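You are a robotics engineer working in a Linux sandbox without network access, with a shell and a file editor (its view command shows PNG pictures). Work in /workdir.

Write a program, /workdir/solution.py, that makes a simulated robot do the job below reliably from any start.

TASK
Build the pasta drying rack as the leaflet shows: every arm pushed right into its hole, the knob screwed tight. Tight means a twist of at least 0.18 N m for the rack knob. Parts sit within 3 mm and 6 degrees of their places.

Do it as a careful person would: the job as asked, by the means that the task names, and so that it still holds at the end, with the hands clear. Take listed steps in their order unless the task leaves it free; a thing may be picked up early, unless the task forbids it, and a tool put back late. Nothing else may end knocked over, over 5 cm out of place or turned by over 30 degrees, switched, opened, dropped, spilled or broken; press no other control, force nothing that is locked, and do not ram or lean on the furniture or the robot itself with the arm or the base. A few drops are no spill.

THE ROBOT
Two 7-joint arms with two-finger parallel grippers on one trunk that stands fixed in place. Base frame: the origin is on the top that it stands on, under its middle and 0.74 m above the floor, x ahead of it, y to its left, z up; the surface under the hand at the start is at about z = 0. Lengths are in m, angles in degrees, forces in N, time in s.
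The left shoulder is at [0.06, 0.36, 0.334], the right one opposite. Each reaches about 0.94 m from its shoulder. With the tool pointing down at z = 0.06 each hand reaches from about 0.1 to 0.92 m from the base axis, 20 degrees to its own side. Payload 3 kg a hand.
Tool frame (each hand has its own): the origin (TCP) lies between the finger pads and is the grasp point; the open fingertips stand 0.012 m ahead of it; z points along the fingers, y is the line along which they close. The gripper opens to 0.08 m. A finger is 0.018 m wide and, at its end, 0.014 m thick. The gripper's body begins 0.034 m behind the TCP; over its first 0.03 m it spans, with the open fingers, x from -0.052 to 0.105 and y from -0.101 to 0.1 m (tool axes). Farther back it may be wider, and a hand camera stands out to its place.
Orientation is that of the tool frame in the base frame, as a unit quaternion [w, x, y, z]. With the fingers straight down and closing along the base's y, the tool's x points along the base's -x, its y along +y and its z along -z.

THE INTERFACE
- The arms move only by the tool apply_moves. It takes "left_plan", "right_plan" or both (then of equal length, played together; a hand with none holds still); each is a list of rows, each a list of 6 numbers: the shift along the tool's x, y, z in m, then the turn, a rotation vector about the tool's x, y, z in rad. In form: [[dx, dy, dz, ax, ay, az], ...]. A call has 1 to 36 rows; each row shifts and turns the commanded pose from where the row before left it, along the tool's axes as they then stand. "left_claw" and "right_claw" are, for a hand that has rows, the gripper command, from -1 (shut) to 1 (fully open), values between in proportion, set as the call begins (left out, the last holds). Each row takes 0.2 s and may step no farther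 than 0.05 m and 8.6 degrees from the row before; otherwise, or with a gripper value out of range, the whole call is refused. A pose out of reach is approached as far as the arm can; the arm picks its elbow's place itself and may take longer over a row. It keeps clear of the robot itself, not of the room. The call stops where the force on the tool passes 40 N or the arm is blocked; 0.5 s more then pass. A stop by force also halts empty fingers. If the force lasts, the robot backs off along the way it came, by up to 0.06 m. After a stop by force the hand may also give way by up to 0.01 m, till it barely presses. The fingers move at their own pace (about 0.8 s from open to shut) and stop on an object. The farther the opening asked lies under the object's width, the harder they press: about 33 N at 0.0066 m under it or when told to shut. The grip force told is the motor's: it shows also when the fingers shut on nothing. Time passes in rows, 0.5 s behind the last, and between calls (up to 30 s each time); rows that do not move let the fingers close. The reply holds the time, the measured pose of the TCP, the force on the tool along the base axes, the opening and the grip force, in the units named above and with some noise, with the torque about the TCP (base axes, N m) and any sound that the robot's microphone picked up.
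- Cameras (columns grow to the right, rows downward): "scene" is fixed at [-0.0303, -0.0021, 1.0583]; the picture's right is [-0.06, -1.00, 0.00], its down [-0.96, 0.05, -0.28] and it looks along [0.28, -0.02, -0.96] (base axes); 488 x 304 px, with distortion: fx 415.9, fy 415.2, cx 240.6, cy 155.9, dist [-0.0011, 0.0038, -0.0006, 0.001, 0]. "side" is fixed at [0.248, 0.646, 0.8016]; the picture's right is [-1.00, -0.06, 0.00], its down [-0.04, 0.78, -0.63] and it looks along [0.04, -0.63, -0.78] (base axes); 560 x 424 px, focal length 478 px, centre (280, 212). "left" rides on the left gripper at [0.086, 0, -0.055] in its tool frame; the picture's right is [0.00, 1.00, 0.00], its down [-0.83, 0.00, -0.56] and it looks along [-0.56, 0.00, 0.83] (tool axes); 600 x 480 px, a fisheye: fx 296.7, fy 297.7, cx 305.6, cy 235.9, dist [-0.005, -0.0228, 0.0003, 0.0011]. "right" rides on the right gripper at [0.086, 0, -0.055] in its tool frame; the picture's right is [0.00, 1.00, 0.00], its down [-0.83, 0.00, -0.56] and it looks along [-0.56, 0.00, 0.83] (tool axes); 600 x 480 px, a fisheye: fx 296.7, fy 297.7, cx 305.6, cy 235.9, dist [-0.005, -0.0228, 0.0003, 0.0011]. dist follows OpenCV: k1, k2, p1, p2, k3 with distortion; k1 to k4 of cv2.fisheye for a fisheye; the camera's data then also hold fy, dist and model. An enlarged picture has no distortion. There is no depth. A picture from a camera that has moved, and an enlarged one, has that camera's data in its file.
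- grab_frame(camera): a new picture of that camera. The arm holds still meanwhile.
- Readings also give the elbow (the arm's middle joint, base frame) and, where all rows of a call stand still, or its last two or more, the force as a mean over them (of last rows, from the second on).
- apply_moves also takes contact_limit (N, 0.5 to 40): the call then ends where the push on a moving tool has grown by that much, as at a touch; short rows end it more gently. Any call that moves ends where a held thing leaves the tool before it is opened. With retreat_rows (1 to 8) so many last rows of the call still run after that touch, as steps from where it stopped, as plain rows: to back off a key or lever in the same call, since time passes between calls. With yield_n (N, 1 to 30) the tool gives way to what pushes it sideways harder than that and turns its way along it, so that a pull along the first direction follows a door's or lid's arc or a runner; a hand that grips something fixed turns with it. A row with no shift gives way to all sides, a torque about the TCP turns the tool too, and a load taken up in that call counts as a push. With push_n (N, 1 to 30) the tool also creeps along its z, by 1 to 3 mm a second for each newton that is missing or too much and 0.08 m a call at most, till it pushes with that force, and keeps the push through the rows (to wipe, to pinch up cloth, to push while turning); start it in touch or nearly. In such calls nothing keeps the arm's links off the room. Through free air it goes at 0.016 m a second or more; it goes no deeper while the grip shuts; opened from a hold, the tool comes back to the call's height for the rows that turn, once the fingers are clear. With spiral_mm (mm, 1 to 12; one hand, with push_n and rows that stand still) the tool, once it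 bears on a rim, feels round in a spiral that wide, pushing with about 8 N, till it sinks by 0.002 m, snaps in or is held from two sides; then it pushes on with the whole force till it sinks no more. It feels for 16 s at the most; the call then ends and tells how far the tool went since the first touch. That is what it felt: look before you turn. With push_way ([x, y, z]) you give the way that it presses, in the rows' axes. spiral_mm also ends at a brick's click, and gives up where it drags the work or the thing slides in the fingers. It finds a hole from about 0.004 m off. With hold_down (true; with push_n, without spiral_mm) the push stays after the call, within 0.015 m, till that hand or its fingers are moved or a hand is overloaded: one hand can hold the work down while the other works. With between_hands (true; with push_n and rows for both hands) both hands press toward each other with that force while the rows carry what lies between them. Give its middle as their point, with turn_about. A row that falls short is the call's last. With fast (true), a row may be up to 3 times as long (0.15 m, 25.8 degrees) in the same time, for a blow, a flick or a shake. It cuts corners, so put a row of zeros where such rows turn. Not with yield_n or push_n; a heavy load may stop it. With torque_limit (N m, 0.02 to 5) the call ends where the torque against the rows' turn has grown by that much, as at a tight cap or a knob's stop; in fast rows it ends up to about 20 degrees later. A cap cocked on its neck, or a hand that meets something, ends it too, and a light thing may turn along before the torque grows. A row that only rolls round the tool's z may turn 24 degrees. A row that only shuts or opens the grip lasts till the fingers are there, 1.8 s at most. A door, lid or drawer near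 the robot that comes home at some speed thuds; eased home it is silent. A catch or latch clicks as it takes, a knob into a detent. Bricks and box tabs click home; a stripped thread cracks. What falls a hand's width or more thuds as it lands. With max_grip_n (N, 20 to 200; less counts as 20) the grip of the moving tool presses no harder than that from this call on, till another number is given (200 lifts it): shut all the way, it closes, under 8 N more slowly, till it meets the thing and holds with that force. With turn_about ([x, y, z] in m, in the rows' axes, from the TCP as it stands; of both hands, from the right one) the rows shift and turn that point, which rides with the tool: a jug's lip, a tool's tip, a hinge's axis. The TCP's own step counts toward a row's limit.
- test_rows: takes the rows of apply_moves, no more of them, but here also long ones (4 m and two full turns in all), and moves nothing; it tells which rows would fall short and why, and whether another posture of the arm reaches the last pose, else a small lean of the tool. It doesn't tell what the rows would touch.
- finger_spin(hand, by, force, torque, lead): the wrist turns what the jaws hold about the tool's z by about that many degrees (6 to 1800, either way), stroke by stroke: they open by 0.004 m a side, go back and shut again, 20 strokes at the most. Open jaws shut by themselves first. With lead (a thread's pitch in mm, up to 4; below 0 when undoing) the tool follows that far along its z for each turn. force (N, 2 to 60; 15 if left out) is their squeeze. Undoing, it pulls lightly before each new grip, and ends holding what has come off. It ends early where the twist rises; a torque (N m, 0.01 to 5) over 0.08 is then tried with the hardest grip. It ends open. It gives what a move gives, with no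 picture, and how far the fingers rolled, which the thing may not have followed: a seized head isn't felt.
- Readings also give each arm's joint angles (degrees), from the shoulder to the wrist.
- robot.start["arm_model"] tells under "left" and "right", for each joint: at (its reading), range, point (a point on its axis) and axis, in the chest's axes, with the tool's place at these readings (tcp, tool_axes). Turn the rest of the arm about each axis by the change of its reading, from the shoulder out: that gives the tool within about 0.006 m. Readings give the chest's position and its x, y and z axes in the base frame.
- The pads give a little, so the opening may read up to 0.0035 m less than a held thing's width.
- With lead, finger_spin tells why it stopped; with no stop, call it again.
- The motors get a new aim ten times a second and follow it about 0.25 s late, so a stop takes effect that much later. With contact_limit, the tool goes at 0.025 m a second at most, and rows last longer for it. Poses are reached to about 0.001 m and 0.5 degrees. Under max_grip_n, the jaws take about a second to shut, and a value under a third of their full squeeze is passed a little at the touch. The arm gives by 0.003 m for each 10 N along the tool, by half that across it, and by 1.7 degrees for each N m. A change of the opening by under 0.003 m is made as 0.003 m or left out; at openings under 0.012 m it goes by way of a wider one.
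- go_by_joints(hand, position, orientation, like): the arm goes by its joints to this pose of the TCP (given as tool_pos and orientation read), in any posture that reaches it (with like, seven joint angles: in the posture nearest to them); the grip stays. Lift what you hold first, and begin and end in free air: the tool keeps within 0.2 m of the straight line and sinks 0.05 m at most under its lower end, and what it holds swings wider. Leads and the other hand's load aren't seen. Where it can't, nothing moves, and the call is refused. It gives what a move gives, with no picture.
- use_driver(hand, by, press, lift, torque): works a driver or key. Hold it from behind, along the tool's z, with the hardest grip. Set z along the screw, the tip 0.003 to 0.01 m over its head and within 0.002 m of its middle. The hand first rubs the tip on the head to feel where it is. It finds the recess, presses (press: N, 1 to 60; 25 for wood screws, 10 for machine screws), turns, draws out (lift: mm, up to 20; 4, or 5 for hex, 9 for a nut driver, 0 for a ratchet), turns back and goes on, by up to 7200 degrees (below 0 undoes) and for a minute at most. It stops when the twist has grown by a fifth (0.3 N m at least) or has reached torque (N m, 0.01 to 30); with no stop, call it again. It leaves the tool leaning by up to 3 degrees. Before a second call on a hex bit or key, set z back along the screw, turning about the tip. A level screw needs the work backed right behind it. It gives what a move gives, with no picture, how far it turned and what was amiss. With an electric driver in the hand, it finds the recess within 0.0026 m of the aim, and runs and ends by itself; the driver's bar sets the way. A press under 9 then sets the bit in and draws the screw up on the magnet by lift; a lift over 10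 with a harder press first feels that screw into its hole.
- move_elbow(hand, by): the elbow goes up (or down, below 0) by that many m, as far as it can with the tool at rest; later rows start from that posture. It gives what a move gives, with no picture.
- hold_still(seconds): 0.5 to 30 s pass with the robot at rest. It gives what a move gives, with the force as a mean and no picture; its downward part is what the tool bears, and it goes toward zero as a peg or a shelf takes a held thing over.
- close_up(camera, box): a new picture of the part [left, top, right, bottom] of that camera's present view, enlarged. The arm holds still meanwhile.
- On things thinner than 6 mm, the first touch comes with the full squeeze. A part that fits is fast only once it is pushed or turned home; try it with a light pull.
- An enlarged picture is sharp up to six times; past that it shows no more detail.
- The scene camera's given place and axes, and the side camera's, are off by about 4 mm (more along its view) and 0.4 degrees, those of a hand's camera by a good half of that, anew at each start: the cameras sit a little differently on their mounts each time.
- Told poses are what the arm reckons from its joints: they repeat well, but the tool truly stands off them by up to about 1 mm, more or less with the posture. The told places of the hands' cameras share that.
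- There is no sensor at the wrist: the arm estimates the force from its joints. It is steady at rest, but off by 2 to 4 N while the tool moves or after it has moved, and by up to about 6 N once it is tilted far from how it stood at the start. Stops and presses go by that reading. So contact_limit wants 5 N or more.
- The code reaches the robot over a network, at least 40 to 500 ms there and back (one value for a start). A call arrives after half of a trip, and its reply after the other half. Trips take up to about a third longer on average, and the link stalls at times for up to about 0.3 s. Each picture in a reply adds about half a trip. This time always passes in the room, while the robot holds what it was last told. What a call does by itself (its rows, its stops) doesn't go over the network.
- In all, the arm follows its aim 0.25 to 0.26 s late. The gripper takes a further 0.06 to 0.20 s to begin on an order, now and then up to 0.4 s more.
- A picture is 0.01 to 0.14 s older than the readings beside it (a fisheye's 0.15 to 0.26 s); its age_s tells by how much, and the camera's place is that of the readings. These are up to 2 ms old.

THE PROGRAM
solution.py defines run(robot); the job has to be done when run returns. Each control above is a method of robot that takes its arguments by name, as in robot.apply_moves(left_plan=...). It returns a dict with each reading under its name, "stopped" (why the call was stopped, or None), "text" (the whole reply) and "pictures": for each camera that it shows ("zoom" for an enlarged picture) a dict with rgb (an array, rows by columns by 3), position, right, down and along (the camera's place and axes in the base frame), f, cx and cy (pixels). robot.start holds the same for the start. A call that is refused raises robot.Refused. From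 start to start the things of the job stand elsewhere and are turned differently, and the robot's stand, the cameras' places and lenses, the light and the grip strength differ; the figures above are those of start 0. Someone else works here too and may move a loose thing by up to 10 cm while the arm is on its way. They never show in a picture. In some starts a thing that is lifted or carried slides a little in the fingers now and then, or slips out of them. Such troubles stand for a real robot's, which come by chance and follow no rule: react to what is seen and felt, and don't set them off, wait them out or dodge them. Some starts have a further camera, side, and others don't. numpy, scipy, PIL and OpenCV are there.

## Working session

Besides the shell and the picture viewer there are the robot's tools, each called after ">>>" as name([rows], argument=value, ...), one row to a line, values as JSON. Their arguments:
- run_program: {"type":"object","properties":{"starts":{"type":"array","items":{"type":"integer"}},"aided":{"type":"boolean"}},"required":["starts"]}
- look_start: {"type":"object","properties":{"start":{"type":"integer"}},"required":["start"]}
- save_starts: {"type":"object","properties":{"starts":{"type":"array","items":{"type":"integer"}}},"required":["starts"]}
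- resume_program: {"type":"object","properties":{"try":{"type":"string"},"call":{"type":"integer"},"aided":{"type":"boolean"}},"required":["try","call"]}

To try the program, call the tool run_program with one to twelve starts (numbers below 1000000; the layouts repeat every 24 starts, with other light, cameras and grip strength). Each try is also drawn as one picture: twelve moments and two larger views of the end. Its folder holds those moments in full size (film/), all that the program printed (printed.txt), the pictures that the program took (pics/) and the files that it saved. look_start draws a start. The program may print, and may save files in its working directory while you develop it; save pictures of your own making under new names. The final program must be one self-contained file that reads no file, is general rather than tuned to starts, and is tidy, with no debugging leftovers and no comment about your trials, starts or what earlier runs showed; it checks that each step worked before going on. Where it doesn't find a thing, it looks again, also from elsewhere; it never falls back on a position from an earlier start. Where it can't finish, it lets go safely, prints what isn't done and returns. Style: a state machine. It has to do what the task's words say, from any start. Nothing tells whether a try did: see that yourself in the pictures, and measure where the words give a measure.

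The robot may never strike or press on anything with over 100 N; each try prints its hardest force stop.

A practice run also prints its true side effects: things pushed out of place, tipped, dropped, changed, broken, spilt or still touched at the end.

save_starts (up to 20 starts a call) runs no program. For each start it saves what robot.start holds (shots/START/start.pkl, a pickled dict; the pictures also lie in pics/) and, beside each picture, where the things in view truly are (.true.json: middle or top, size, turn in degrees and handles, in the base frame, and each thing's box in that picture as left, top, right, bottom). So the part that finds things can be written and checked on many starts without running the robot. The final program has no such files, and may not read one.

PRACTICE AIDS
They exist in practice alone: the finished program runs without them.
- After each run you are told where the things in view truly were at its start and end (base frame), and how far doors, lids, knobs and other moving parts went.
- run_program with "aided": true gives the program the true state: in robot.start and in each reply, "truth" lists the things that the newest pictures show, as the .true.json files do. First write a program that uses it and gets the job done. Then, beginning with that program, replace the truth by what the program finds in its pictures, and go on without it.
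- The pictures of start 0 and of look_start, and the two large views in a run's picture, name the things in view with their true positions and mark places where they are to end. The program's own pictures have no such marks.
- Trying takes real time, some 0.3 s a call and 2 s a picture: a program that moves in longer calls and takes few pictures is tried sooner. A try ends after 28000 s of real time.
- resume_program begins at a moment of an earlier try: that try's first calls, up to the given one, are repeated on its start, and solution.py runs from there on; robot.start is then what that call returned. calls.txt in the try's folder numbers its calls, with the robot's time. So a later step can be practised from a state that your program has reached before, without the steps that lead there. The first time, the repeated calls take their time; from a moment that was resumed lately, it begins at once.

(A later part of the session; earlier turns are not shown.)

```bash
cd /workdir && cat src/42_shape.py src/44_fit.py src/46_kit.py
```

```text
# ---------------------------------------------------------------- shapes


def ring(radius, height, count):
    """Points round the z axis, with their outward directions."""
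    angle = (np.arange(count) + 0.5) * 2 * np.pi / count
    outward = np.column_stack([np.cos(angle), np.sin(angle), np.zeros(count)])
    return radius * outward + height * UP, outward


def crease(points, tangents, face, other_face=None):
    """Points of an edge with its direction and the normals of the faces that meet there."""
    return np.stack(np.broadcast_arrays(points, tangents, face, face if other_face is None else other_face), 1)


def straight(a, b, face, other_face=None):
    count = int(np.clip(np.linalg.norm(b - a) / 0.0012, 3, 24))
    return crease(a + (b - a) * np.linspace(0.1, 0.9, count)[:, None], unit(b - a), face, other_face)


def square(side, height, face):
    corners = [side / 2 ** 0.5 * heading(np.pi / 4 + k * np.pi / 2) + height * UP for k in range(5)]
    return np.vstack([straight(a, b, face) for a, b in zip(corners, corners[1:])])


class Shape:
    """A turned solid. Skins are lines of (radius, height) from the bottom up, and marks are further edges.

    Soft marks, and corners at the heights in 'rounded', show only where they bound the view.
    """

    def __init__(self, skins, marks=(), soft=(), rounded=(), solid=None, step=0.003):
        self.solid = np.array(solid or skins[0], float)
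        self.radius = self.solid[:, 0].max()
        self.bottom, self.top = self.solid[0, 1], self.solid[-1, 1]
        creases, sides = [*marks, *soft], []
        sharp = [np.full(len(mark), k < len(marks)) for k, mark in enumerate(creases)]
        for skin in map(np.array, skins):
            spans = np.diff(skin, axis=0)
            normals = unit(spans[:, ::-1] * (1, -1))
            for (radius, height), a, b in zip(skin[1:], normals, normals[1:]):
                points, out = ring(radius, height, int(np.clip(2 * np.pi * radius / step, 24, 72)))
                creases.append(crease(points, np.cross(UP, out), a[0] * out + a[1] * UP, b[0] * out + b[1] * UP))
                sharp.append(np.full(len(points), height not in rounded))
            for start, span, normal in zip(skin, spans, normals):
                count = int(np.clip(np.linalg.norm(span) / step * 1.5, 1, 40))
                if normal[0] > 0.1:
                    sides += [(*(start + span * (k + 0.5) / count), *normal) for k in range(count)]
        self.creases, self.sharp, self.sides = np.vstack(creases), np.concatenate(sharp), np.array(sides)

    def outline(self, eye):
        """The points and directions of the edges that are seen from the eye, all in the shape's frame."""
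        points, tangents, faces = self.creases[:, 0], self.creases[:, 1], self.creases[:, 2:]
        facing = np.einsum("nkj,nj->nk", faces, unit(eye - points))
        shown = np.where(self.sharp, facing.max(1) > 0.08, facing.prod(1) < 0)
        points, tangents = [points[shown]], [tangents[shown]]
        radius, height, out, up = self.sides.T
        cosine = (out * radius + up * (height - eye[2])) / (out * np.hypot(eye[0], eye[1]) + 1e-12)
        radius, height, out, up, cosine = np.array([radius, height, out, up, cosine])[:, np.abs(cosine) < 0.98, None]
        for side in (-1, 1):
            angle = bearing(eye) + side * np.arccos(cosine)
            outward = np.hstack([np.cos(angle), np.sin(angle), 0 * angle])
            points.append(radius * outward + height * UP)
            tangents.append(out * UP - up * outward)
        points, tangents = np.vstack(points), np.vstack(tangents)
        way = unit(eye - points)
        ray = points[:, None] + way[:, None] * np.geomspace(0.002, self.top - self.bottom, 24)[:, None]
        bulk = np.interp(ray[..., 2], self.solid[:, 1], self.solid[:, 0], left=0, right=0)
        free = (np.hypot(ray[..., 0], ray[..., 1]) >= bulk - 0.0004).all(1) & (np.abs((way * tangents).sum(1)) < 0.97)
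        return points[free], tangents[free]


def bevelled(r, h, low, high):
    """The skin of a cylinder with a bevel at each end."""
    return [(0, -h), (r - low, -h), (r, low - h), (r, h - high), (r - high, h), (0, h)]


def side_hole(angle):
    """The rim of a hub's side hole."""
    across, height, _ = ring(HOLE_RIM, 0, 28)[0].T
    depth = np.sqrt(HUB_RADIUS ** 2 - across ** 2)
    turn = rot(angle * UP).T
    points = np.column_stack([depth, across, height]) @ turn
    tangents = unit(np.column_stack([across * height / depth, -height, across])) @ turn
    return crease(points, tangents, unit(points * (1, 1, 0)))


def hub_shape(twist=None, square_hole=True):
    """A hub, with its square hole along the axes and its side holes at a twist to it; without a twist, plain."""
    r, h, marks = HUB_RADIUS, HUB_HEIGHT / 2, []
    if twist is not None:
        marks = [side_hole(twist + k * np.pi / 2) for k in range(4)] + [square(HUB_SQUARE, h, UP)] * square_hole
    return Shape([bevelled(r, h, 0.0008, 0.003)], marks, rounded=[-h, 0.0008 - h])


def stand_shape(post=True):
    body = [(0, 0), (BASE_RADIUS, 0), (BASE_RADIUS, BASE_HEIGHT - 0.0025), (BASE_RADIUS - 0.002, BASE_HEIGHT),
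            (0.0199, BASE_HEIGHT), (0.016, SEAT_HEIGHT), (0.005, SEAT_HEIGHT)]
    stud = [(0.004, POST_TOP), (0.004, STUD_TOP - 0.0014), (0.003, STUD_TOP), (0, STUD_TOP)]
    edges = []
    for angle in np.arange(4) * np.pi / 2:
        for side in (-1, 1):
            corner = POST_SIDE / 2 * heading(angle) + side * (POST_SIDE / 2 - POST_BEVEL) * heading(angle + np.pi / 2)
            edges.append(straight(corner + (SEAT_HEIGHT + 0.04) * UP, corner + POST_TOP * UP,
                                  heading(angle), heading(angle + side * np.pi / 4)))
    return Shape([body, stud], soft=edges * post, solid=body + [(0.005, POST_TOP)] + stud)


def spacer_shape():
    r, h, b = SPACER_RADIUS, SPACER_HEIGHT / 2, SPACER_BORE
    bores = [crease(points, np.cross(UP, out), side * UP) for side in (-1, 1)
             for points, out in (ring(b + 0.001, side * h, 24), ring(b, side * (h - 0.001), 24))]
    return Shape([bevelled(r, h, 0.0007, 0.0007)], bores, rounded=[0.0007 - h, h - 0.0007], step=0.002)


def dowel_shape(middle=0.0):
    skin = np.array(bevelled(DOWEL_RADIUS, DOWEL_LENGTH / 2, 0.0015, 0.0015)) + (0, middle)
    return Shape([skin], rounded=skin[2:4, 1])


def knob_shape():
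    r, h = KNOB_RADIUS, KNOB_HEIGHT / 2
    skin = [(0, -h), (0.014, -h), (0.014, -0.005), (r, 0), (r, 0.011), (0.012, h), (0, h)]
    return Shape([skin], rounded=[0, 0.011], step=0.002)
# ---------------------------------------------------------------- fitting shapes to pictures


class Trace:
    """A shape's outline in one picture, and how it moves with small shifts and turns along the given axes."""

    def __init__(self, picture, shape, pose, along, others):
        points, tangents = shape.outline(pose.inverse()(picture.frame.p))
        points, tangents = pose(points), tangents @ pose.R.T
        self.total = len(points)
        seen = picture.shows(points, others)
        points, tangents = points[seen], tangents[seen]
        self.picture, self.points, self.pixels = picture, points, picture.project(points)
        slope = np.stack([picture.project(points + step) - self.pixels for step in 1e-5 * np.eye(3)], -1) / 1e-5
        self.normals = unit(np.einsum("nij,nj->ni", slope, tangents)[:, ::-1] * (1, -1) + 1e-12)
        lever = np.stack([np.cross(axis, points - pose.p) for axis in along.T], -1)
        self.motion = np.concatenate([slope @ along, slope @ lever], 2)
        self.across = np.einsum("ni,nik->nk", self.normals, self.motion)


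class Fit:
    """Finds the pose of a shape near a guess; spread is the guess's doubt in shift and turn along the axes."""

    def __init__(self, pictures, shape, guess, spread, along=None, others=None):
        self.pictures, self.shape, self.others = pictures, shape, others
        self.guess = self.pose = guess
        self.spread = np.maximum(spread, 1e-6)
        self.along = np.eye(3) if along is None else along
        self.quality = self.ends = self.seen = 0.0
        self.covariance = np.diag(self.spread ** 2)

    def _traces(self):
        traces = [Trace(picture, self.shape, self.pose, self.along, self.others) for picture in self.pictures]
        return [trace for trace in traces if len(trace.points) >= 8]

    def offset(self):
        return np.concatenate([(self.pose.p - self.guess.p) @ self.along, rotvec(self.pose.R @ self.guess.R.T) @ self.along])

    def _step(self, step):
        self.pose = self.pose.turned(self.along @ step[3:]).shifted(self.along @ step[:3])

    def search(self, count=1500):
        """A population of poses climbs onto the edges, first blurred and then ever sharper."""
        rng = np.random.default_rng(0)
        for doubt in (1.0, 0.3):
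            traces = self._traces()
            if not traces:
                break
            motion = np.vstack([trace.across for trace in traces])
            stiffness = motion.T @ motion / len(motion)
            reach = doubt * np.sqrt(np.trace(stiffness * np.outer(self.spread, self.spread)))
            offset, steps = self.offset(), rng.normal(size=(count, 6)) * self.spread * doubt
            steps[0] = 0
            for blur in [b for b in (8, 8, 5, 5, 3) if b < reach / 3] + [3, 2, 2, 1.3]:
                score = np.hstack([self._support(trace, steps, blur) for trace in traces]).mean(1)
                score -= 0.004 * (((steps + offset) / self.spread) ** 2).sum(1)
                best = steps[np.argsort(-score)[:count // 12]]
                jitter = np.linalg.cholesky(np.linalg.inv(4 * stiffness / blur ** 2 + np.diag(4 / self.spread ** 2)))
                steps = np.vstack([best, np.repeat(best, 11, 0) + rng.normal(size=(11 * len(best), 6)) @ jitter.T])
            self._step(best[0])
        return self.refine()

    @staticmethod
    def _support(trace, steps, blur):
        some = slice(None, None, len(trace.points) // 120 + 1)
        pixels = trace.pixels[some] + (steps @ trace.motion[some].reshape(-1, 6).T).reshape(len(steps), -1, 2)
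        return trace.picture.edges.support(pixels, trace.normals[some], blur)

    def refine(self):
        """Draws the outline onto the nearest edges; quality is the share of it that then lies on one."""
        for reach in (4, 3, 2, 2):
            traces = self._traces()
            if not traces:
                self.quality = self.ends = self.seen = 0.0
                break
            found = [trace.picture.edges.nearest(trace.pixels, trace.normals, reach) for trace in traces]
            miss, clear = np.hstack(found)
            motion, step = np.vstack([trace.across for trace in traces]), np.zeros(6)
            for _ in range(4):
                weight = clear / (1 + ((miss - motion @ step) / (0.4 * reach)) ** 2) ** 2 / 2
                matrix = motion.T @ (motion * weight[:, None]) + np.diag(self.spread ** -2.0)
                step = np.linalg.solve(matrix, motion.T @ (weight * miss) - self.offset() / self.spread ** 2)
            self._step(step)
            hits = clear / (1 + ((miss - motion @ step) / 1.5) ** 4)
            height = (np.vstack([trace.points for trace in traces]) - self.pose.p) @ self.pose.z
            self.quality = float(hits.mean())
            self.ends = min(np.mean(hits[end]) if end.any() else 0.0
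                            for end in (height < self.shape.bottom + 0.002, height > self.shape.top - 0.002))
            self.seen = max(len(trace.points) / trace.total for trace in traces)
            self.covariance = np.linalg.inv(matrix)
        return self

    def rate(self, blur=1.3):
        """How well the outline lies on edges just as it stands."""
        traces = self._traces()
        return float(np.hstack([self._support(t, np.zeros((1, 6)), blur) for t in traces]).mean()) if traces else 0.0


def best_spin(fits, shape):
    """The bearing of a shape with four like sides that suits best where these fits have found its round form."""
    def rate(angle):
        return sum(Fit(fit.pictures, shape, spun(fit.pose, angle), np.zeros(6), others=fit.others).rate(2) for fit in fits)

    return max(np.radians(np.arange(0, 90, 2.5)), key=rate)


def spun(pose, angle):
    """The pose turned about its own axis, so that its x has this bearing."""
    return Pose(pose.p, axes(pose.z, heading(angle)))


def square_bearing(fits, shape):
    """How a shape with four like sides is turned, from fits of its round form in several views."""
    rough, doubt = best_spin(fits, shape), (0.0003, 0.0003, 0.0003, 0.001, 0.001, 0.05)
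    fits = [Fit(fit.pictures, shape, spun(fit.pose, rough), doubt, others=fit.others).refine() for fit in fits]
    return rough + np.average([fit.offset()[5] for fit in fits], weights=[1 / fit.covariance[5, 5] for fit in fits])


def mount_error(fits):
    """The error of a hand camera's mount, from free fits of the stand, which truly stands upright on the table."""
    rows = [np.eye(6, 8) / np.array([0.0015, 0.0015, 0.005, 0.004, 0.004, 0.004])[:, None]]
    misses = [np.zeros(6)]
    for fit in fits:
        camera = fit.pictures[0].frame
        lever = np.cross(camera.R.T, fit.pose.p - camera.p).T
        effect = np.block([[camera.R, lever], [np.zeros((3, 3)), camera.R]])[:5]
        arm_error = effect @ np.diag([0.0003 ** 2] * 3 + [0.0008 ** 2] * 3) @ effect.T
        weight = np.linalg.inv(np.linalg.cholesky(fit.covariance[:5, :5] + arm_error))
        rows.append(weight @ np.hstack([effect, -np.eye(5, 2)]))
        misses.append(-weight @ np.concatenate([fit.pose.p - flat(fits[0].pose.p), np.cross(UP, fit.pose.z)[:2]]))
    error = np.linalg.lstsq(np.vstack(rows), np.concatenate(misses), rcond=None)[0]
    return Pose(error[:3], rot(error[3:6]))
# ---------------------------------------------------------------- the kit


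class Kind:
    """A kind of part: its shape, the height along its axis where it is best gripped, and its side holes' twist."""

    def __init__(self, name, shape, grip_height=0.0, twist=None):
        self.name, self.shape, self.grip_height, self.twist = name, shape, grip_height, twist
        self.rough = shape if twist is None else PLAIN_HUB
        self.radius, self.half = shape.radius, shape.top
        self.opening = min(2 * self.radius + 0.016, 0.08)


PLAIN_HUB = hub_shape()
GREEN, WHITE, RED = HUBS = [Kind(f"{colour} hub", hub_shape(twist), 0.009, twist) for colour, twist in
                            (("green", 0.0), ("white", np.radians(30)), ("red", np.radians(60)))]
SPACER = Kind("spacer", spacer_shape(), 0.011)
KNOB = Kind("knob", knob_shape(), 0.008)
ARM, ARM_FROM_TIP = Kind("arm", dowel_shape()), dowel_shape(DOWEL_LENGTH / 2)
STAND, ROUND_STAND = stand_shape(), stand_shape(post=False)
POST = Kind("stand", Shape([[(0, 0.2), (POST_SIDE / 2, 0.2), (POST_SIDE / 2, POST_TOP), (0, POST_TOP)]]), 0.262)
STACK = [GREEN, SPACER, WHITE, SPACER, RED, KNOB]
SEATED = HUB_RADIUS - HOLE_DEPTH + DOWEL_LENGTH / 2


class Part:
    """A part and where it is; its z is its axis."""

    def __init__(self, kind, pose, quality=1.0, handy=False):
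        self.kind, self.pose, self.quality = kind, pose, quality
        self.handy = handy  # whether it is known to lie where it can be taken when its turn comes

    def solids(self):
        if self.kind is ARM:
            reach = (ARM.half - 0.003) * self.pose.z
            return Obstacles(rods=[(self.pose.p - reach, self.pose.p + reach, ARM.radius)])
        return Obstacles(drums=[(self.pose, self.kind.radius, self.kind.half)])

    def spheres(self):
        """Spheres (x, y, z, radius) that cover the part."""
        kind = self.kind
        if kind is ARM:
            points, radius = np.linspace(-1, 1, 13)[:, None] * (kind.half - 0.004) * UP, 0.0075
        else:
            radius = min(kind.half, 0.011)
            points = np.vstack([ring(kind.radius - radius, z, 6)[0] for z in {radius - kind.half, kind.half - radius}])
        return np.column_stack([self.pose(points), np.full(len(points), radius)])

    def extent(self, margin=0.0):
        """Points that span the part."""
        spheres = self.spheres()
        return np.vstack([ball(sphere[:3], sphere[3] + margin) for sphere in spheres])

    def overlaps(self, other):
        """Whether the two are at one place as seen from above; arms may lie across each other."""
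        if self.kind is other.kind is ARM and abs(self.pose.z @ other.pose.z) < 0.98:
            return False
        spheres = self.spheres()
        points = spheres[:, :3] + (other.pose.p[2] - self.pose.p[2]) * UP
        return bool((other.solids().distance(points) < spheres[:, 3] - 0.004).any())

    @property
    def tilt(self):
        return between(self.pose.z, UP)


class Rack:
    """The stand with so many parts of the stack on its post, and the holes (level, number) that have their arms."""

    def __init__(self, pose, height=0, filled=()):
        self.pose, self.height, self.filled = pose, height, set(filled)
        self.bearing = 0.0  # of the post's sides, as last seen
        self.proud = {}  # by hole, the pose to which an arm has yet to be pushed
        self.tight = False

    def seat(self, level):
        below = sum(2 * kind.half for kind in STACK[:level])
        return self.pose * Pose((SEAT_HEIGHT + below + STACK[level].half) * UP)

    def arm(self, hole, hub=None):
        """The pose of the arm in a hole, its z outward, with the hub at its seat or where it was seen."""
        level, number = hole
        outward = heading(STACK[level].twist + number * np.pi / 2)
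        return (hub or self.seat(level)) * Pose(SEATED * outward, axes(outward, UP))

    def holes(self, below=len(STACK)):
        return [(level, number) for level in range(below) if STACK[level] in HUBS for number in range(4)]

    def open_holes(self):
        return [hole for hole in self.holes(self.height) if hole not in self.filled]

    def before(self, level):
        """The rack as it will be when that level is to go on."""
        return Rack(self.pose, level, self.holes(level))

    def extent(self):
        """Points that span the stand."""
        return self.pose(np.vstack([ring(BASE_RADIUS + 0.012, BASE_HEIGHT / 2, 12)[0], ball(STUD_TOP * UP, 0.012)]))

    def needs(self):
        return STACK[self.height:] + [ARM] * (len(self.holes()) - len(self.filled))

    def faults(self):
        """What keeps the rack from being finished, in words."""
        lacking = [f"{count} x {name} not fitted" for name, count in Counter(kind.name for kind in self.needs()).items()]
        return lacking + ["an arm is not right in"] * bool(self.proud) + ["the knob is not tight"] * (not self.tight)

    def solids(self, bare=False, leave_out=None):
        """The rack's solids, or all the space where it may be; bare leaves out the stand itself."""
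        pose, solids = self.pose, Obstacles()
        if pose is None:
            return Obstacles(boxes=[(Pose((0.4, 0, 0)), np.array([0.23, 0.6, STUD_TOP]))])
        if not bare:
            solids = Obstacles(rods=[(pose(SEAT_HEIGHT * UP), pose((STUD_TOP - 0.005) * UP), 0.005)], drums=[
                (pose * Pose(BASE_HEIGHT / 2 * UP), BASE_RADIUS, BASE_HEIGHT / 2),
                (pose * Pose(SEAT_HEIGHT / 2 * UP), 0.018, SEAT_HEIGHT / 2)])
        for level in set(range(self.height)) - {leave_out}:
            solids += Part(STACK[level], self.seat(level)).solids()
        for hole in self.filled - {leave_out}:
            solids += Part(ARM, self.arm(hole).shifted(-0.002 * UP)).solids()
        return solids
```

```bash
cd /workdir && cat src/48_find.py src/50_body.py
```

```text
# ---------------------------------------------------------------- finding things


def level_grid(low, high, pitch, height):
    """Points in a level plane; rows run along y and columns along x."""
    x, y = np.meshgrid(np.arange(low[0], high[0], pitch), np.arange(low[1], high[1], pitch))
    return np.dstack([x, y, np.full_like(x, height)])


def warmth(rgb):
    """How far a colour is from blue toward red, whatever its brightness; wood is warm."""
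    return np.log((rgb[..., 0] + 4.0) / (rgb[..., 2] + 4.0))


def greenness(rgb):
    return np.log((rgb[..., 1] + 4.0) / (rgb[..., 0] + 4.0))


def colours_at(picture, points):
    return sample(picture.rgb, np.clip(picture.project(points), 0, picture.size - 1)[None])[0]


class Room:
    """The tabletop's extent, and the walls and the leaflet that stand where it ends."""

    PITCH = 0.01

    def __init__(self, pictures):
        grid = level_grid((0.15, -1.1), (1.0, 0.6), self.PITCH, 0.0)
        table = np.zeros(grid.shape[:2], bool)
        for picture in pictures:
            seen = picture.shows(grid.reshape(-1, 3)).reshape(table.shape)
            tone = warmth(sample(smooth(picture.rgb.astype(np.float32), 1), picture.project(grid)))
            near = tone[seen & (grid[..., 0] < 0.55) & (np.abs(grid[..., 1]) < 0.4)]
            table |= seen & (tone > np.percentile(near, 75) - 0.25)
        table = cv2.morphologyEx(table.astype(np.uint8), cv2.MORPH_OPEN, np.ones((3, 3))) > 0
        x, y = grid[0, :, 0], grid[:, 0, 1]
        reach = np.where(table, x, -np.inf).max(1)
        along = np.convolve(table.sum(1) >= 8, np.ones(5), "same") > 2.5
        self.right, self.left = y[along].min() - self.PITCH / 2, y[along].max()
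        self.front = np.percentile(reach[along], 75) + self.PITCH / 2
        short = along & (reach < self.front - 0.1) & (reach > self.front - 0.3)
        count, labels = cv2.connectedComponents(short.astype(np.uint8)[None])
        widest = labels[0] == 1 + np.argmax(np.bincount(labels[0], minlength=2)[1:])
        self.solids = Obstacles(planes=[(UP, 0.0), (-heading(0), -self.front), (heading(np.pi / 2), self.right)])
        self.solids += self._overhang(0.25, 0.72) + self._overhang(0.12, 0.58) + POLE
        self.leaflet = None
        if widest.sum() * self.PITCH > 0.1:
            self.leaflet = (np.median(reach[widest]), y[widest].min() - 0.02, y[widest].max() + 0.02)
            self.solids += self._easel(*self.leaflet)

    def _overhang(self, depth, height):
        """Space by the front wall that is kept free for a shelf."""
        return Obstacles(boxes=[(Pose((self.front, 0, height + 0.5)), np.array([depth, 2, 0.5]))])

    def _easel(self, foot, right, left):
        slope = np.array([self.front - 0.05 - foot, 0, LEAFLET_HEIGHT])
        turn = axes(slope, heading(0))
        middle = np.array([foot, (right + left) / 2, 0]) + slope / 2 + 0.1 * turn[:, 0]
        return Obstacles(boxes=[(Pose(middle, turn), np.array([0.1, (left - right) / 2, np.linalg.norm(slope) / 2]))])

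    def holds(self, points):
        """Which of the points lie over the open table."""
        return self.solids.distance(points * (1, 1, 0) + 0.02 * UP) > 0.005


class Overhead:
    """A picture redrawn as the table would look from straight above, in which shapes are sought by their outlines."""

    HEIGHT = 0.022

    def __init__(self, picture, room, pitch=0.001):
        self.picture, self.pitch = picture, pitch
        coarse = level_grid((-0.15, -1.0), (0.8, 0.8), 0.01, self.HEIGHT).reshape(-1, 3)
        coarse = coarse[room.holds(coarse) & (unit(picture.frame.p - coarse)[:, 2] > 0.6)]
        coarse = coarse[picture.shows(coarse)]
        self.empty = len(coarse) < 10
        if self.empty:
            return
        low = coarse.min(0)[:2] - 0.02
        self.grid = level_grid(low, coarse.max(0)[:2] + 0.02, pitch, self.HEIGHT)
        marks = np.zeros(self.grid.shape[:2], np.uint8)
        marks[tuple(np.round((coarse[:, :2] - low) / pitch).astype(int).T[::-1])] = 1
        self.seen = (cv2.dilate(marks, np.ones((int(0.011 / pitch) + 1,) * 2)) > 0) & picture.frames(self.grid)
        self.rgb = sample(smooth(picture.rgb.astype(np.float32), 0.6), picture.project(self.grid))
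        field = Edges(self.rgb, 0.9).field(1.5) * self.seen[..., None]
        self.field = field / np.maximum(np.linalg.norm(field, axis=2, keepdims=True), 1)

    def guesses(self, shape, rests, count, least=0.25):
        """The likeliest poses of a shape that lies in one of these ways."""
        if self.empty:
            return []
        scores, heights = [], []
        for rest in rests:
            points, tangents = shape.outline(rest.inverse()(5 * UP + 0.01))
            points, tangents = rest(points), tangents @ rest.R.T
            low = points[:, 2] < rest.p[2] + 0.03
            points, normals = points[low], doubled(unit(np.cross(tangents[low], UP)[:, :2]))
            cells = np.round(points[:, 1::-1] / self.pitch).astype(int)
            half = np.abs(cells).max(0)
            kernel = np.zeros((*(2 * half + 1), 2), np.float32)
            np.add.at(kernel, tuple((cells + half).T), normals / len(points))
            scores.append(sum(cv2.filter2D(self.field[..., k], -1, kernel[..., k], borderType=cv2.BORDER_CONSTANT)
                              for k in range(2)))
            heights.append(points[:, 2].mean())
        which, best = np.argmax(scores, 0), np.max(scores, 0) * self.seen
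        peak = (best >= cv2.dilate(best, np.ones((17, 17)))) & (best > least)
        eye, out = self.picture.frame.p, []
        for row, column in np.argwhere(peak)[np.argsort(-best[peak])][:count]:
            k = which[row, column]
            place = eye + (self.grid[row, column] - eye) * (eye[2] - heights[k]) / (eye[2] - self.HEIGHT)
            out.append((best[row, column], rests[k].shifted(flat(place))))
        return out


def leaning(height, tilt, count, period=2 * np.pi):
    """Poses at this height whose axes lean by the tilt, all round."""
    return [Pose(height * UP, rot(tilt * heading(angle))) for angle in np.arange(count) * period / count]


# How the parts usually lie: kind, resting poses, doubt along the part's own axes, and guesses to try in a picture.
USUAL_RESTS = [
    (WHITE, leaning(0.017, 0, 1), (0.004, 0.004, 0.005, 0.12, 0.12, 0), 4),
    (SPACER, leaning(0.015, 0, 1) + leaning(0.017, 0.45, 8), (0.004, 0.004, 0.005, 0.15, 0.15, 0), 4),
    (KNOB, leaning(0.021, 0, 1), (0.004, 0.004, 0.005, 0.05, 0.05, 0), 3),
    (ARM, [Pose(0.02 * UP, axes(heading(angle), UP)) for angle in np.arange(45) * np.pi / 45],
     (0.007, 0.005, 0.007, 0.03, 0.02, 0), 12),
]
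# How they may lie after a fall.
ODD_RESTS = [
    (WHITE, leaning(0.017, np.pi, 1), (0.004, 0.004, 0.005, 0.15, 0.15, 0), 3),
    (WHITE, leaning(0.022, 0.4, 8), (0.004, 0.004, 0.006, 0.15, 0.15, 0), 3),
    (WHITE, leaning(0.031, np.pi / 2, 24), (0.005, 0.005, 0.005, 0.1, 0.1, 0), 3),
    (SPACER, leaning(0.018, np.pi / 2, 12, np.pi), (0.005, 0.005, 0.005, 0.15, 0.15, 0), 5),
    (KNOB, leaning(0.021, np.pi, 1), (0.004, 0.004, 0.005, 0.1, 0.1, 0), 3),
    (KNOB, leaning(0.019, np.pi / 2, 24), (0.005, 0.005, 0.005, 0.15, 0.15, 0), 5),
    (ARM, [Pose(0.011 * UP, pose.R) for pose in USUAL_RESTS[-1][1]], (0.009, 0.007, 0.009, 0.04, 0.1, 0), 12),
]


def kind_by_colour(picture, kind, pose, white):
    """Tells the hubs apart, and the other parts from what is not of wood, against the colour of something white."""
    inside = np.vstack([ring(0.65 * kind.radius, z, 8)[0] for z in np.linspace(-0.85, 0.85, 9) * kind.half])
    colours = colours_at(picture, pose(inside))
    if kind not in HUBS:
        return kind if np.percentile(warmth(colours), 20) > warmth(white) + 0.15 else None
    shade = np.median(greenness(colours)) - greenness(white)
    return GREEN if shade > 0.12 else RED if shade < -0.4 else WHITE


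def find_parts(picture, room, rests, white):
    """The parts that lie wholly in the picture; the same one may be found more than once."""
    overhead, parts = Overhead(picture, room), []
    for kind, poses, spread, count in rests:
        for score, guess in overhead.guesses(kind.rough, poses, count):
            fit = Fit([picture], kind.rough, guess, spread, guess.R).search(480)
            if fit.quality > 0.58 and fit.seen > 0.92 and (kind is not ARM or fit.ends > 0.25):
                if found := kind_by_colour(picture, kind, fit.pose, white):
                    parts.append(Part(found, fit.pose, fit.quality + score / 2))
    return parts
# ---------------------------------------------------------------- the robot


class Setback(Exception):
    """A step did not work; the state machine looks again, near the clue if there is one, and retries."""

    def __init__(self, why, clue=None):
        super().__init__(why)
        self.clue = clue


class StandLost(Setback):
    """The stand has to be found anew."""


class Body:
    """The robot's controls in terms of poses."""

    def __init__(self, robot):
        self.robot, self.reading = robot, robot.start
        chest = Pose(robot.start["chest position"], np.array(robot.start["chest axes"]).T)
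        self.arms = {hand: ArmModel(robot.start["arm_model"][hand], chest) for hand in HANDS}
        self.lens = {name: Picture(data) for name, data in robot.start["pictures"].items()}
        self.mount = {hand: self.pose(hand).inverse() * self.lens[hand].told for hand in HANDS}
        self.correction = {name: Pose() for name in self.lens}

    def pose(self, hand):
        w, x, y, z = self.reading[hand + "_orientation"]
        return Pose(self.reading[hand + "_tool_pos"], Rotation.from_quat([x, y, z, w]).as_matrix())

    def joints(self, hand):
        return np.radians(self.reading[hand + "_joint angles"])

    def opening(self, hand):
        return self.reading[hand + "_width"]

    def force(self, hand):
        return np.array(self.reading[hand + "_force"])

    def swing(self, hand, q, pose):
        """Goes by the joints to a pose, in the posture nearest to q."""
        x, y, z, w = Rotation.from_matrix(pose.R).as_quat()
        self.reading = self.robot.go_by_joints(hand=hand, position=pose.p.tolist(), like=np.degrees(q).tolist(),
                                               orientation=[float(v) for v in (w, x, y, z)])
        return self.reading["stopped"]

    def glide(self, hand, goal, pace=0.035, opening=None, settle=0, **options):
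        """Goes straight to a pose, at most pace in a row, and tells why it was stopped, if it was."""
        here = self.pose(hand)
        distance, angle = here.gap(goal)
        count = int(max(distance / pace, angle / 0.13)) + 1
        poses = [here.toward(goal, k / count) for k in range(count + 1)]
        steps = [a.inverse() * b for a, b in zip(poses, poses[1:])]
        rows = [[*step.p.tolist(), *rotvec(step.R).tolist()] for step in steps] + [[0.0] * 6] * settle
        if opening is not None:
            options[hand + "_claw"] = opening / 0.04 - 1
        for first in range(0, len(rows), 36):
            self.reading = self.robot.apply_moves(**{hand + "_plan": rows[first:first + 36]}, **options)
            if self.reading["stopped"]:
                break
        return self.reading["stopped"]

    def nudge(self, hand, offsets):
        """Passes small offsets from where the tool is told to be, so that a push that it has is kept."""
        steps = np.diff([np.zeros(3), *offsets], axis=0) @ self.pose(hand).R
        self.reading = self.robot.apply_moves(**{hand + "_plan": [[*step.tolist(), 0, 0, 0] for step in steps]})
        return self.reading["stopped"]

    def jaws(self, hand, opening, **options):
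        """Sets the opening, with the arm at rest."""
        self.reading = self.robot.apply_moves(**{hand + "_plan": [[0.0] * 6], hand + "_claw": opening / 0.04 - 1}, **options)

    def spin(self, hand, degrees):
        """Screws on what is between the fingers, and tells why it stopped early, if it did."""
        self.reading = self.robot.finger_spin(hand=hand, by=degrees, force=20, torque=KNOB_TORQUE, lead=1000 * STUD_PITCH)
        return self.reading["stopped"]

    def camera(self, name, tool=None):
        """A camera's frame; for a hand's camera, with the tool as it stands or at the given pose."""
        told = (tool or self.pose(name)) * self.mount[name] if name in HANDS else self.lens[name].told
        return told * self.correction[name]

    def look(self, name, points=None):
        """A picture from a camera, enlarged round the points if any are given."""
        lens = self.lens[name]
        if points is None and name in HANDS:
            return Picture(self.robot.grab_frame(camera=name)["pictures"][name], self.correction[name], self.solids(name))
        low, high = np.zeros(2), lens.size
        if points is not None:
            pixels = lens.project(points, self.camera(name))
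            half = np.clip(np.ptp(pixels, axis=0).max() / 2, 50, lens.size.min() / 2)
            middle = np.clip((pixels.min(0) + pixels.max(0)) / 2, half, lens.size - half)
            low, high = middle - half, middle + half
        reply = self.robot.close_up(camera=name, box=[int(v) for v in (*low, *high)])
        return Picture(reply["pictures"]["zoom"], self.correction[name], self.solids(name))

    def solids(self, camera=None):
        """The robot's own parts, as they may block the view of this camera."""
        balls, boxes = [], []
        for hand in HANDS:
            tool, arm = self.pose(hand), self.arms[hand]
            centres, radii = arm.spheres(self.joints(hand), finger_spheres(self.opening(hand)))
            keep = np.ones(len(radii), bool)
            if hand == camera:
                keep[len(arm.link):len(arm.link) + len(arm.hand)] = False
                boxes.append((tool * Pose((0, 0, -0.07)), np.array([0.0235, 0.102, 0.0335])))
            balls += [(c, c, r) for c, r in zip(centres[0, keep], radii[keep])]
        return Obstacles(rods=balls, boxes=boxes)
```

```bash
cd /workdir && cat src/52_plan.py src/54_bench.py
```

```text
# ---------------------------------------------------------------- planning approaches


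class Way:
    """An approach at a fixed orientation: the tool passes the leads (offsets from the goal) and ends at the goal.

    Fine holds the spheres of the fingers and their load, which may pass closer to things than the hand's body.
    """

    def __init__(self, goal, leads, fine, cost=0.0, grip=None):
        self.goal, self.leads, self.fine, self.cost, self.grip = goal, leads, fine, cost, grip

    def poses(self):
        return [self.goal.shifted(lead) for lead in self.leads]

    def points(self):
        """Places of the tool from the goal outward."""
        corners = [np.zeros(3)] + self.leads[::-1]
        steps = [np.linspace(a, b, 4)[1:] for a, b in zip(corners, corners[1:])]
        return self.goal.p + np.vstack([corners[0]] + steps)


class Reach:
    """A way that a hand can go, with its posture at the way's beginning; the score tells how easily."""

    def __init__(self, hand, way, posture, score):
        self.hand, self.way, self.posture, self.score = hand, way, posture, score


def best(reaches):
    return max(filter(None, reaches), key=lambda reach: reach.score, default=None)


def ease(gap):
    """The worth of a gap to the obstacles: none when it is too tight, and 1 when it is ample."""
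    return np.where(gap < 0.004, -np.inf, np.minimum(gap / 0.03, 1))


def plan(hand, arm, obstacles, ways, costs, rng, posture):
    """The best of the ways for this arm, if it can go any, near the given posture."""
    R, points, cost = np.array([way.goal.R for way in ways]), np.array([way.points() for way in ways]), np.array(costs)

    def gap(spheres):
        centres = points[:, :, None] + np.einsum("nij,nkj->nki", R, spheres[..., :3])[:, None]
        return ((obstacles + arm.foot).distance(centres) - spheres[:, None, :, 3]).min((1, 2))

    worth = ease(np.minimum(gap(np.array([arm.hand] * len(ways))), 5 * gap(np.array([way.fine for way in ways])) + 0.01))
    order = [k for k in np.argsort(cost - worth, kind="stable") if np.isfinite(worth[k])]
    found, space = None, Space(arm, obstacles)
    for first in range(0, len(order), 16):
        if found and found.score > (worth - cost)[order[first]] - 0.15:
            break
        batch = np.repeat(order[first:first + 16], 12 if len(order) > 4 else 40)
        paths, reached = arm.follow(R[batch], points[batch], arm.seeds(points[batch, 0], rng))
        batch, paths = batch[reached], paths[reached]
        if len(batch):
            links = space.clearance(paths[:, ::3].reshape(-1, 7)).reshape(len(batch), -1).min(1)
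            score = np.minimum(worth[batch], ease(links)) - cost[batch] - arm.strain(paths).max(1)
            score -= 0.03 * np.linalg.norm(paths[:, -1] - posture, axis=1)
            k = np.argmax(score)
            if np.isfinite(score[k]):
                found = best([found, Reach(hand, ways[batch[k]], paths[k, -1], score[k])])
    return found


def load_spheres(kind, grip):
    """Spheres round the fingers, a little open, and round the part that they hold."""
    return np.vstack([finger_spheres(kind.opening), Part(kind, grip).spheres()])


def end_grip(kind, spin, lean):
    """Where a round part sits in the tool when it is taken from its top, the tool leaning from its axis."""
    height = kind.grip_height if abs(lean) < np.pi / 2 else -0.004
    return pointing_down(height * UP, spin, lean).inverse()


def side_grip(shift, lean):
    """Where an arm sits in the tool, its z toward the camera, when it is taken that far along it from its middle."""
    return Pose(-shift * np.array([1, 0, 0]) + 0.004 * UP, axes(heading(0), -UP)).turned((0, lean, 0), 0.004 * UP)


def grasp(part, grip, cost=0.0):
    """The way to take a part with this grip."""
    goal = part.pose * grip.inverse()
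    return Way(goal, [-0.075 * goal.z], finger_spheres(part.kind.opening), cost, grip)


def round_grasps(part, leans):
    return [grasp(part, end_grip(part.kind, spin, lean), 0.7 * abs(lean))
            for lean in leans for spin in np.arange(24) * np.pi / 12]


def turning_grasps(part, lean):
    """Ways to take a part that is on its side or its head, the tool leaning so far from its axis."""
    upward = Part(part.kind, Pose(part.pose.p, axes(part.pose.z, UP + 0.01 * heading(0))))
    ways = [grasp(upward, end_grip(part.kind, spin, lean)) for spin in np.arange(24) * np.pi / 12]
    return [way for way in ways if abs(way.goal.y[2]) < 0.2 and way.goal.z[2] < -0.5]


def arm_grasps(part, grips):
    """Ways to take a lying arm, from either end, with each (grip, cost); off the ground, with the fingertips."""
    shallower = 0.0035 * (part.pose.p[2] < 0.019) * UP
    return [grasp(Part(ARM, Pose(part.pose.p, axes(end * part.pose.z, UP))), grip.shifted(shallower), cost)
            for end in (-1, 1) for grip, cost in grips]


def arm_grips(shifts, leans):
    return [(side_grip(shift, np.radians(lean)), 8 * abs(shift) + 0.012 * abs(lean)) for shift in shifts for lean in leans]


ARM_GRIPS = arm_grips((0, -0.018, 0.018), (0, -20, 20))
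AWKWARD_ARM_GRIPS = arm_grips((0, -0.03, 0.03, -0.055, 0.055), (0, 20, -20, -35, -50))


def settings(held, spot):
    """Ways to put the held part down on a spot: upright or nearly so, but flat if it is an arm or is held head down."""
    wanted, ways = np.pi / 2 * (held.kind is ARM or held.pose.z[2] > 0), []
    spheres = load_spheres(held.kind, held.pose)
    for lean in np.radians(np.arange(-50, 31, 5)):
        tool = pointing_down(spot, 0, lean)
        miss = abs(Part(held.kind, tool * held.pose).tilt - wanted)
        if miss < 0.4:
            lowest = (tool(spheres[:, :3])[:, 2] - spheres[:, 3]).min()
            tool = tool.shifted((0.005 - lowest) * UP - flat(tool.R @ held.pose.p))
            goals = [tool.turned(spin * UP, spot) for spin in np.arange(12) * np.pi / 6]
            ways += [Way(goal, [-0.075 * goal.z], finger_spheres(held.kind.opening), 3 * miss) for goal in goals]
    return ways


def sight(goal, target, seen_at):
    """The lead from which the target is seen at this place in the tool frame."""
    return target - goal(seen_at)


def insertions(rack, hole, grips):
    """Ways to bring an arm in front of its hole; they begin above and aside, where the hub is in view."""
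    seat, ways = rack.arm(hole), []
    for grip, cost in grips:
        goal = seat * grip.inverse()
        before = (HOLE_DEPTH + 0.004) * seat.z
        for side in (-1, 1):
            leads = [before + 0.13 * UP + side * 0.06 * seat.y, before + 0.04 * UP, before]
            ways.append(Way(goal, leads, load_spheres(ARM, grip), cost, grip))
    return ways


def pushings(arm):
    """Ways to push an arm to this pose, with the side of the shut fingers on its end."""
    ways = []
    for lean in np.radians([0, 20, 40]):
        for side in (0, np.pi):
            goal = pointing_down(arm(ARM.half * UP), bearing(-arm.z) + side, lean * np.cos(side))
            goal = goal * Pose((0.009 * np.cos(side), 0, -0.005 - 0.007 * lean))
            before = (HOLE_DEPTH + 0.002) * arm.z
            ways.append(Way(goal, [before - 0.06 * goal.z, before], finger_spheres(0), lean / 2))
    return ways


def threadings(rack, grip):
    """Ways to lower the next part of the stack onto the post, as far as the hand can go with it."""
    kind, seat, ways = STACK[rack.height], rack.seat(rack.height), []
    for spin in np.arange(0, 2 * np.pi, np.pi / (2 if kind in HUBS else 12)):
        goal = seat.turned(spin * UP) * grip.inverse()
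        goal = goal.shifted(max(0, STUD_TOP - 0.024 - goal.p[2]) * UP)
        above = (STUD_TOP + 0.005 + kind.half - (goal * grip).p[2]) * UP
        view = sight(goal, rack.pose(POST_TOP * UP), 0.09 * UP)
        ways.append(Way(goal, [view, above], finger_spheres(kind.opening), 0.0, grip))
    return ways


def overlooks(spot, solids, rng):
    """Ways to hold the camera well above a spot, looking down at it past the solids."""
    ways, round_about = [], spot + np.vstack([ring(0.05, 0, 6)[0], ring(0.12, 0, 12)[0]])
    for facing in np.arange(8) * np.pi / 4:
        for back in (-0.12, 0.0, 0.12):
            goal = pointing_down(spot + 0.37 * UP + (0.05 - back) * heading(facing), facing, 2.3 * back - 0.5)
            hidden = solids.blocks(round_about, goal((0.086, 0, -0.055))).mean()
            ways.append(Way(goal, [], finger_spheres(0.08), 2 * abs(back) + 2 * hidden + rng.uniform(0, 0.2)))
    return ways


def stand_views(rack, facings):
    """Ways to hold the hand over the post, its camera turned to one of the facings; the first is preferred."""
    return [Way(pointing_down(rack.pose.p + SAFE_HEIGHT * UP, facing), [], finger_spheres(0.08), abs(wrap(facing - facings[0])) / 2)
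            for facing in facings]


def arm_views(rack, holes, aside):
    """Ways to look down on the arms of these holes, best from outside them or so far aside from there."""
    middle = np.mean([rack.arm(hole).p for hole in holes], axis=0)
    inward = bearing(rack.pose.p - middle) + aside
    return [Way(pointing_down(flat(middle) + SAFE_HEIGHT * UP, inward + turn), [], finger_spheres(0.08), abs(turn) / 2)
            for turn in np.radians([0, -30, 30, -60, 60, -90, 90])]
# ---------------------------------------------------------------- what is on the table


class Bench:
    """What is known of the table: the room, the rack, the loose parts, and where the ground is bare."""

    PITCH = 0.004

    def __init__(self, room):
        self.room, self.rack, self.parts = room, Rack(None), []
        self.grid = level_grid((0.08, room.right), (room.front, room.left), self.PITCH, 0.004)
        self.bare = np.zeros(self.grid.shape[:2], bool)

    def solids(self, rack=None, leave_out=None, bare=False):
        """Everything in the way, but for one loose part or one place on the rack."""
        solids = self.room.solids + (rack or self.rack).solids(bare, leave_out)
        return sum((part.solids() for part in self.parts if part is not leave_out), solids)

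    def loose(self, kind):
        """The loose parts of a kind, the nearest to the rack first."""
        parts = [part for part in self.parts if part.kind is kind]
        return sorted(parts, key=lambda part: np.linalg.norm(part.pose.p - self.rack.pose.p))

    def missing(self):
        """The kinds of part of which fewer are known than the rack still needs."""
        return [kind for kind, count in Counter(self.rack.needs()).items() if len(self.loose(kind)) < count]

    def note(self, part):
        """Takes a found part in, unless a better one is known at its place."""
        rivals = [other for other in self.parts if part.overlaps(other)]
        if all(other.quality < part.quality for other in rivals):
            self.parts = [other for other in self.parts if other not in rivals] + [part]

    def note_ground(self, picture):
        """Marks where the picture shows an even colour, and so neither a thing nor the edge of a mat."""
        seen = picture.shows(self.grid.reshape(-1, 3)).reshape(self.bare.shape)
        seen = cv2.erode(seen.astype(np.uint8), np.ones((5, 5))) > 0
        tone = warmth(sample(smooth(picture.rgb.astype(np.float32), 2), picture.project(self.grid)))
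        even = cv2.morphologyEx(tone, cv2.MORPH_GRADIENT, np.ones((3, 3))) < 0.2
        self.bare[seen] = even[seen]

    def free_spots(self, radius, vacated=None):
        """Places with bare ground this far round them; the ground under a thing that will be moved counts as bare."""
        free = self.bare & self.room.holds(self.grid)
        for part in self.parts:
            free &= part.solids().distance(self.grid * (1, 1, 0) + part.pose.p[2] * UP) > 0.005
        if vacated is not None:
            free |= vacated.distance(self.grid) < 0.012
        room = cv2.distanceTransform(np.pad(free, 1).astype(np.uint8), cv2.DIST_L2, 5)[1:-1, 1:-1] * self.PITCH
        return self.grid[::4, ::4][room[::4, ::4] > radius] * (1, 1, 0)

    def lookouts(self):
        """Places over which to look, so that all the table is seen."""
        spots = level_grid((0.1, self.room.right + 0.15), (self.room.front - 0.1, self.room.left), 0.19, 0.02)
        return list(spots.reshape(-1, 3))
```

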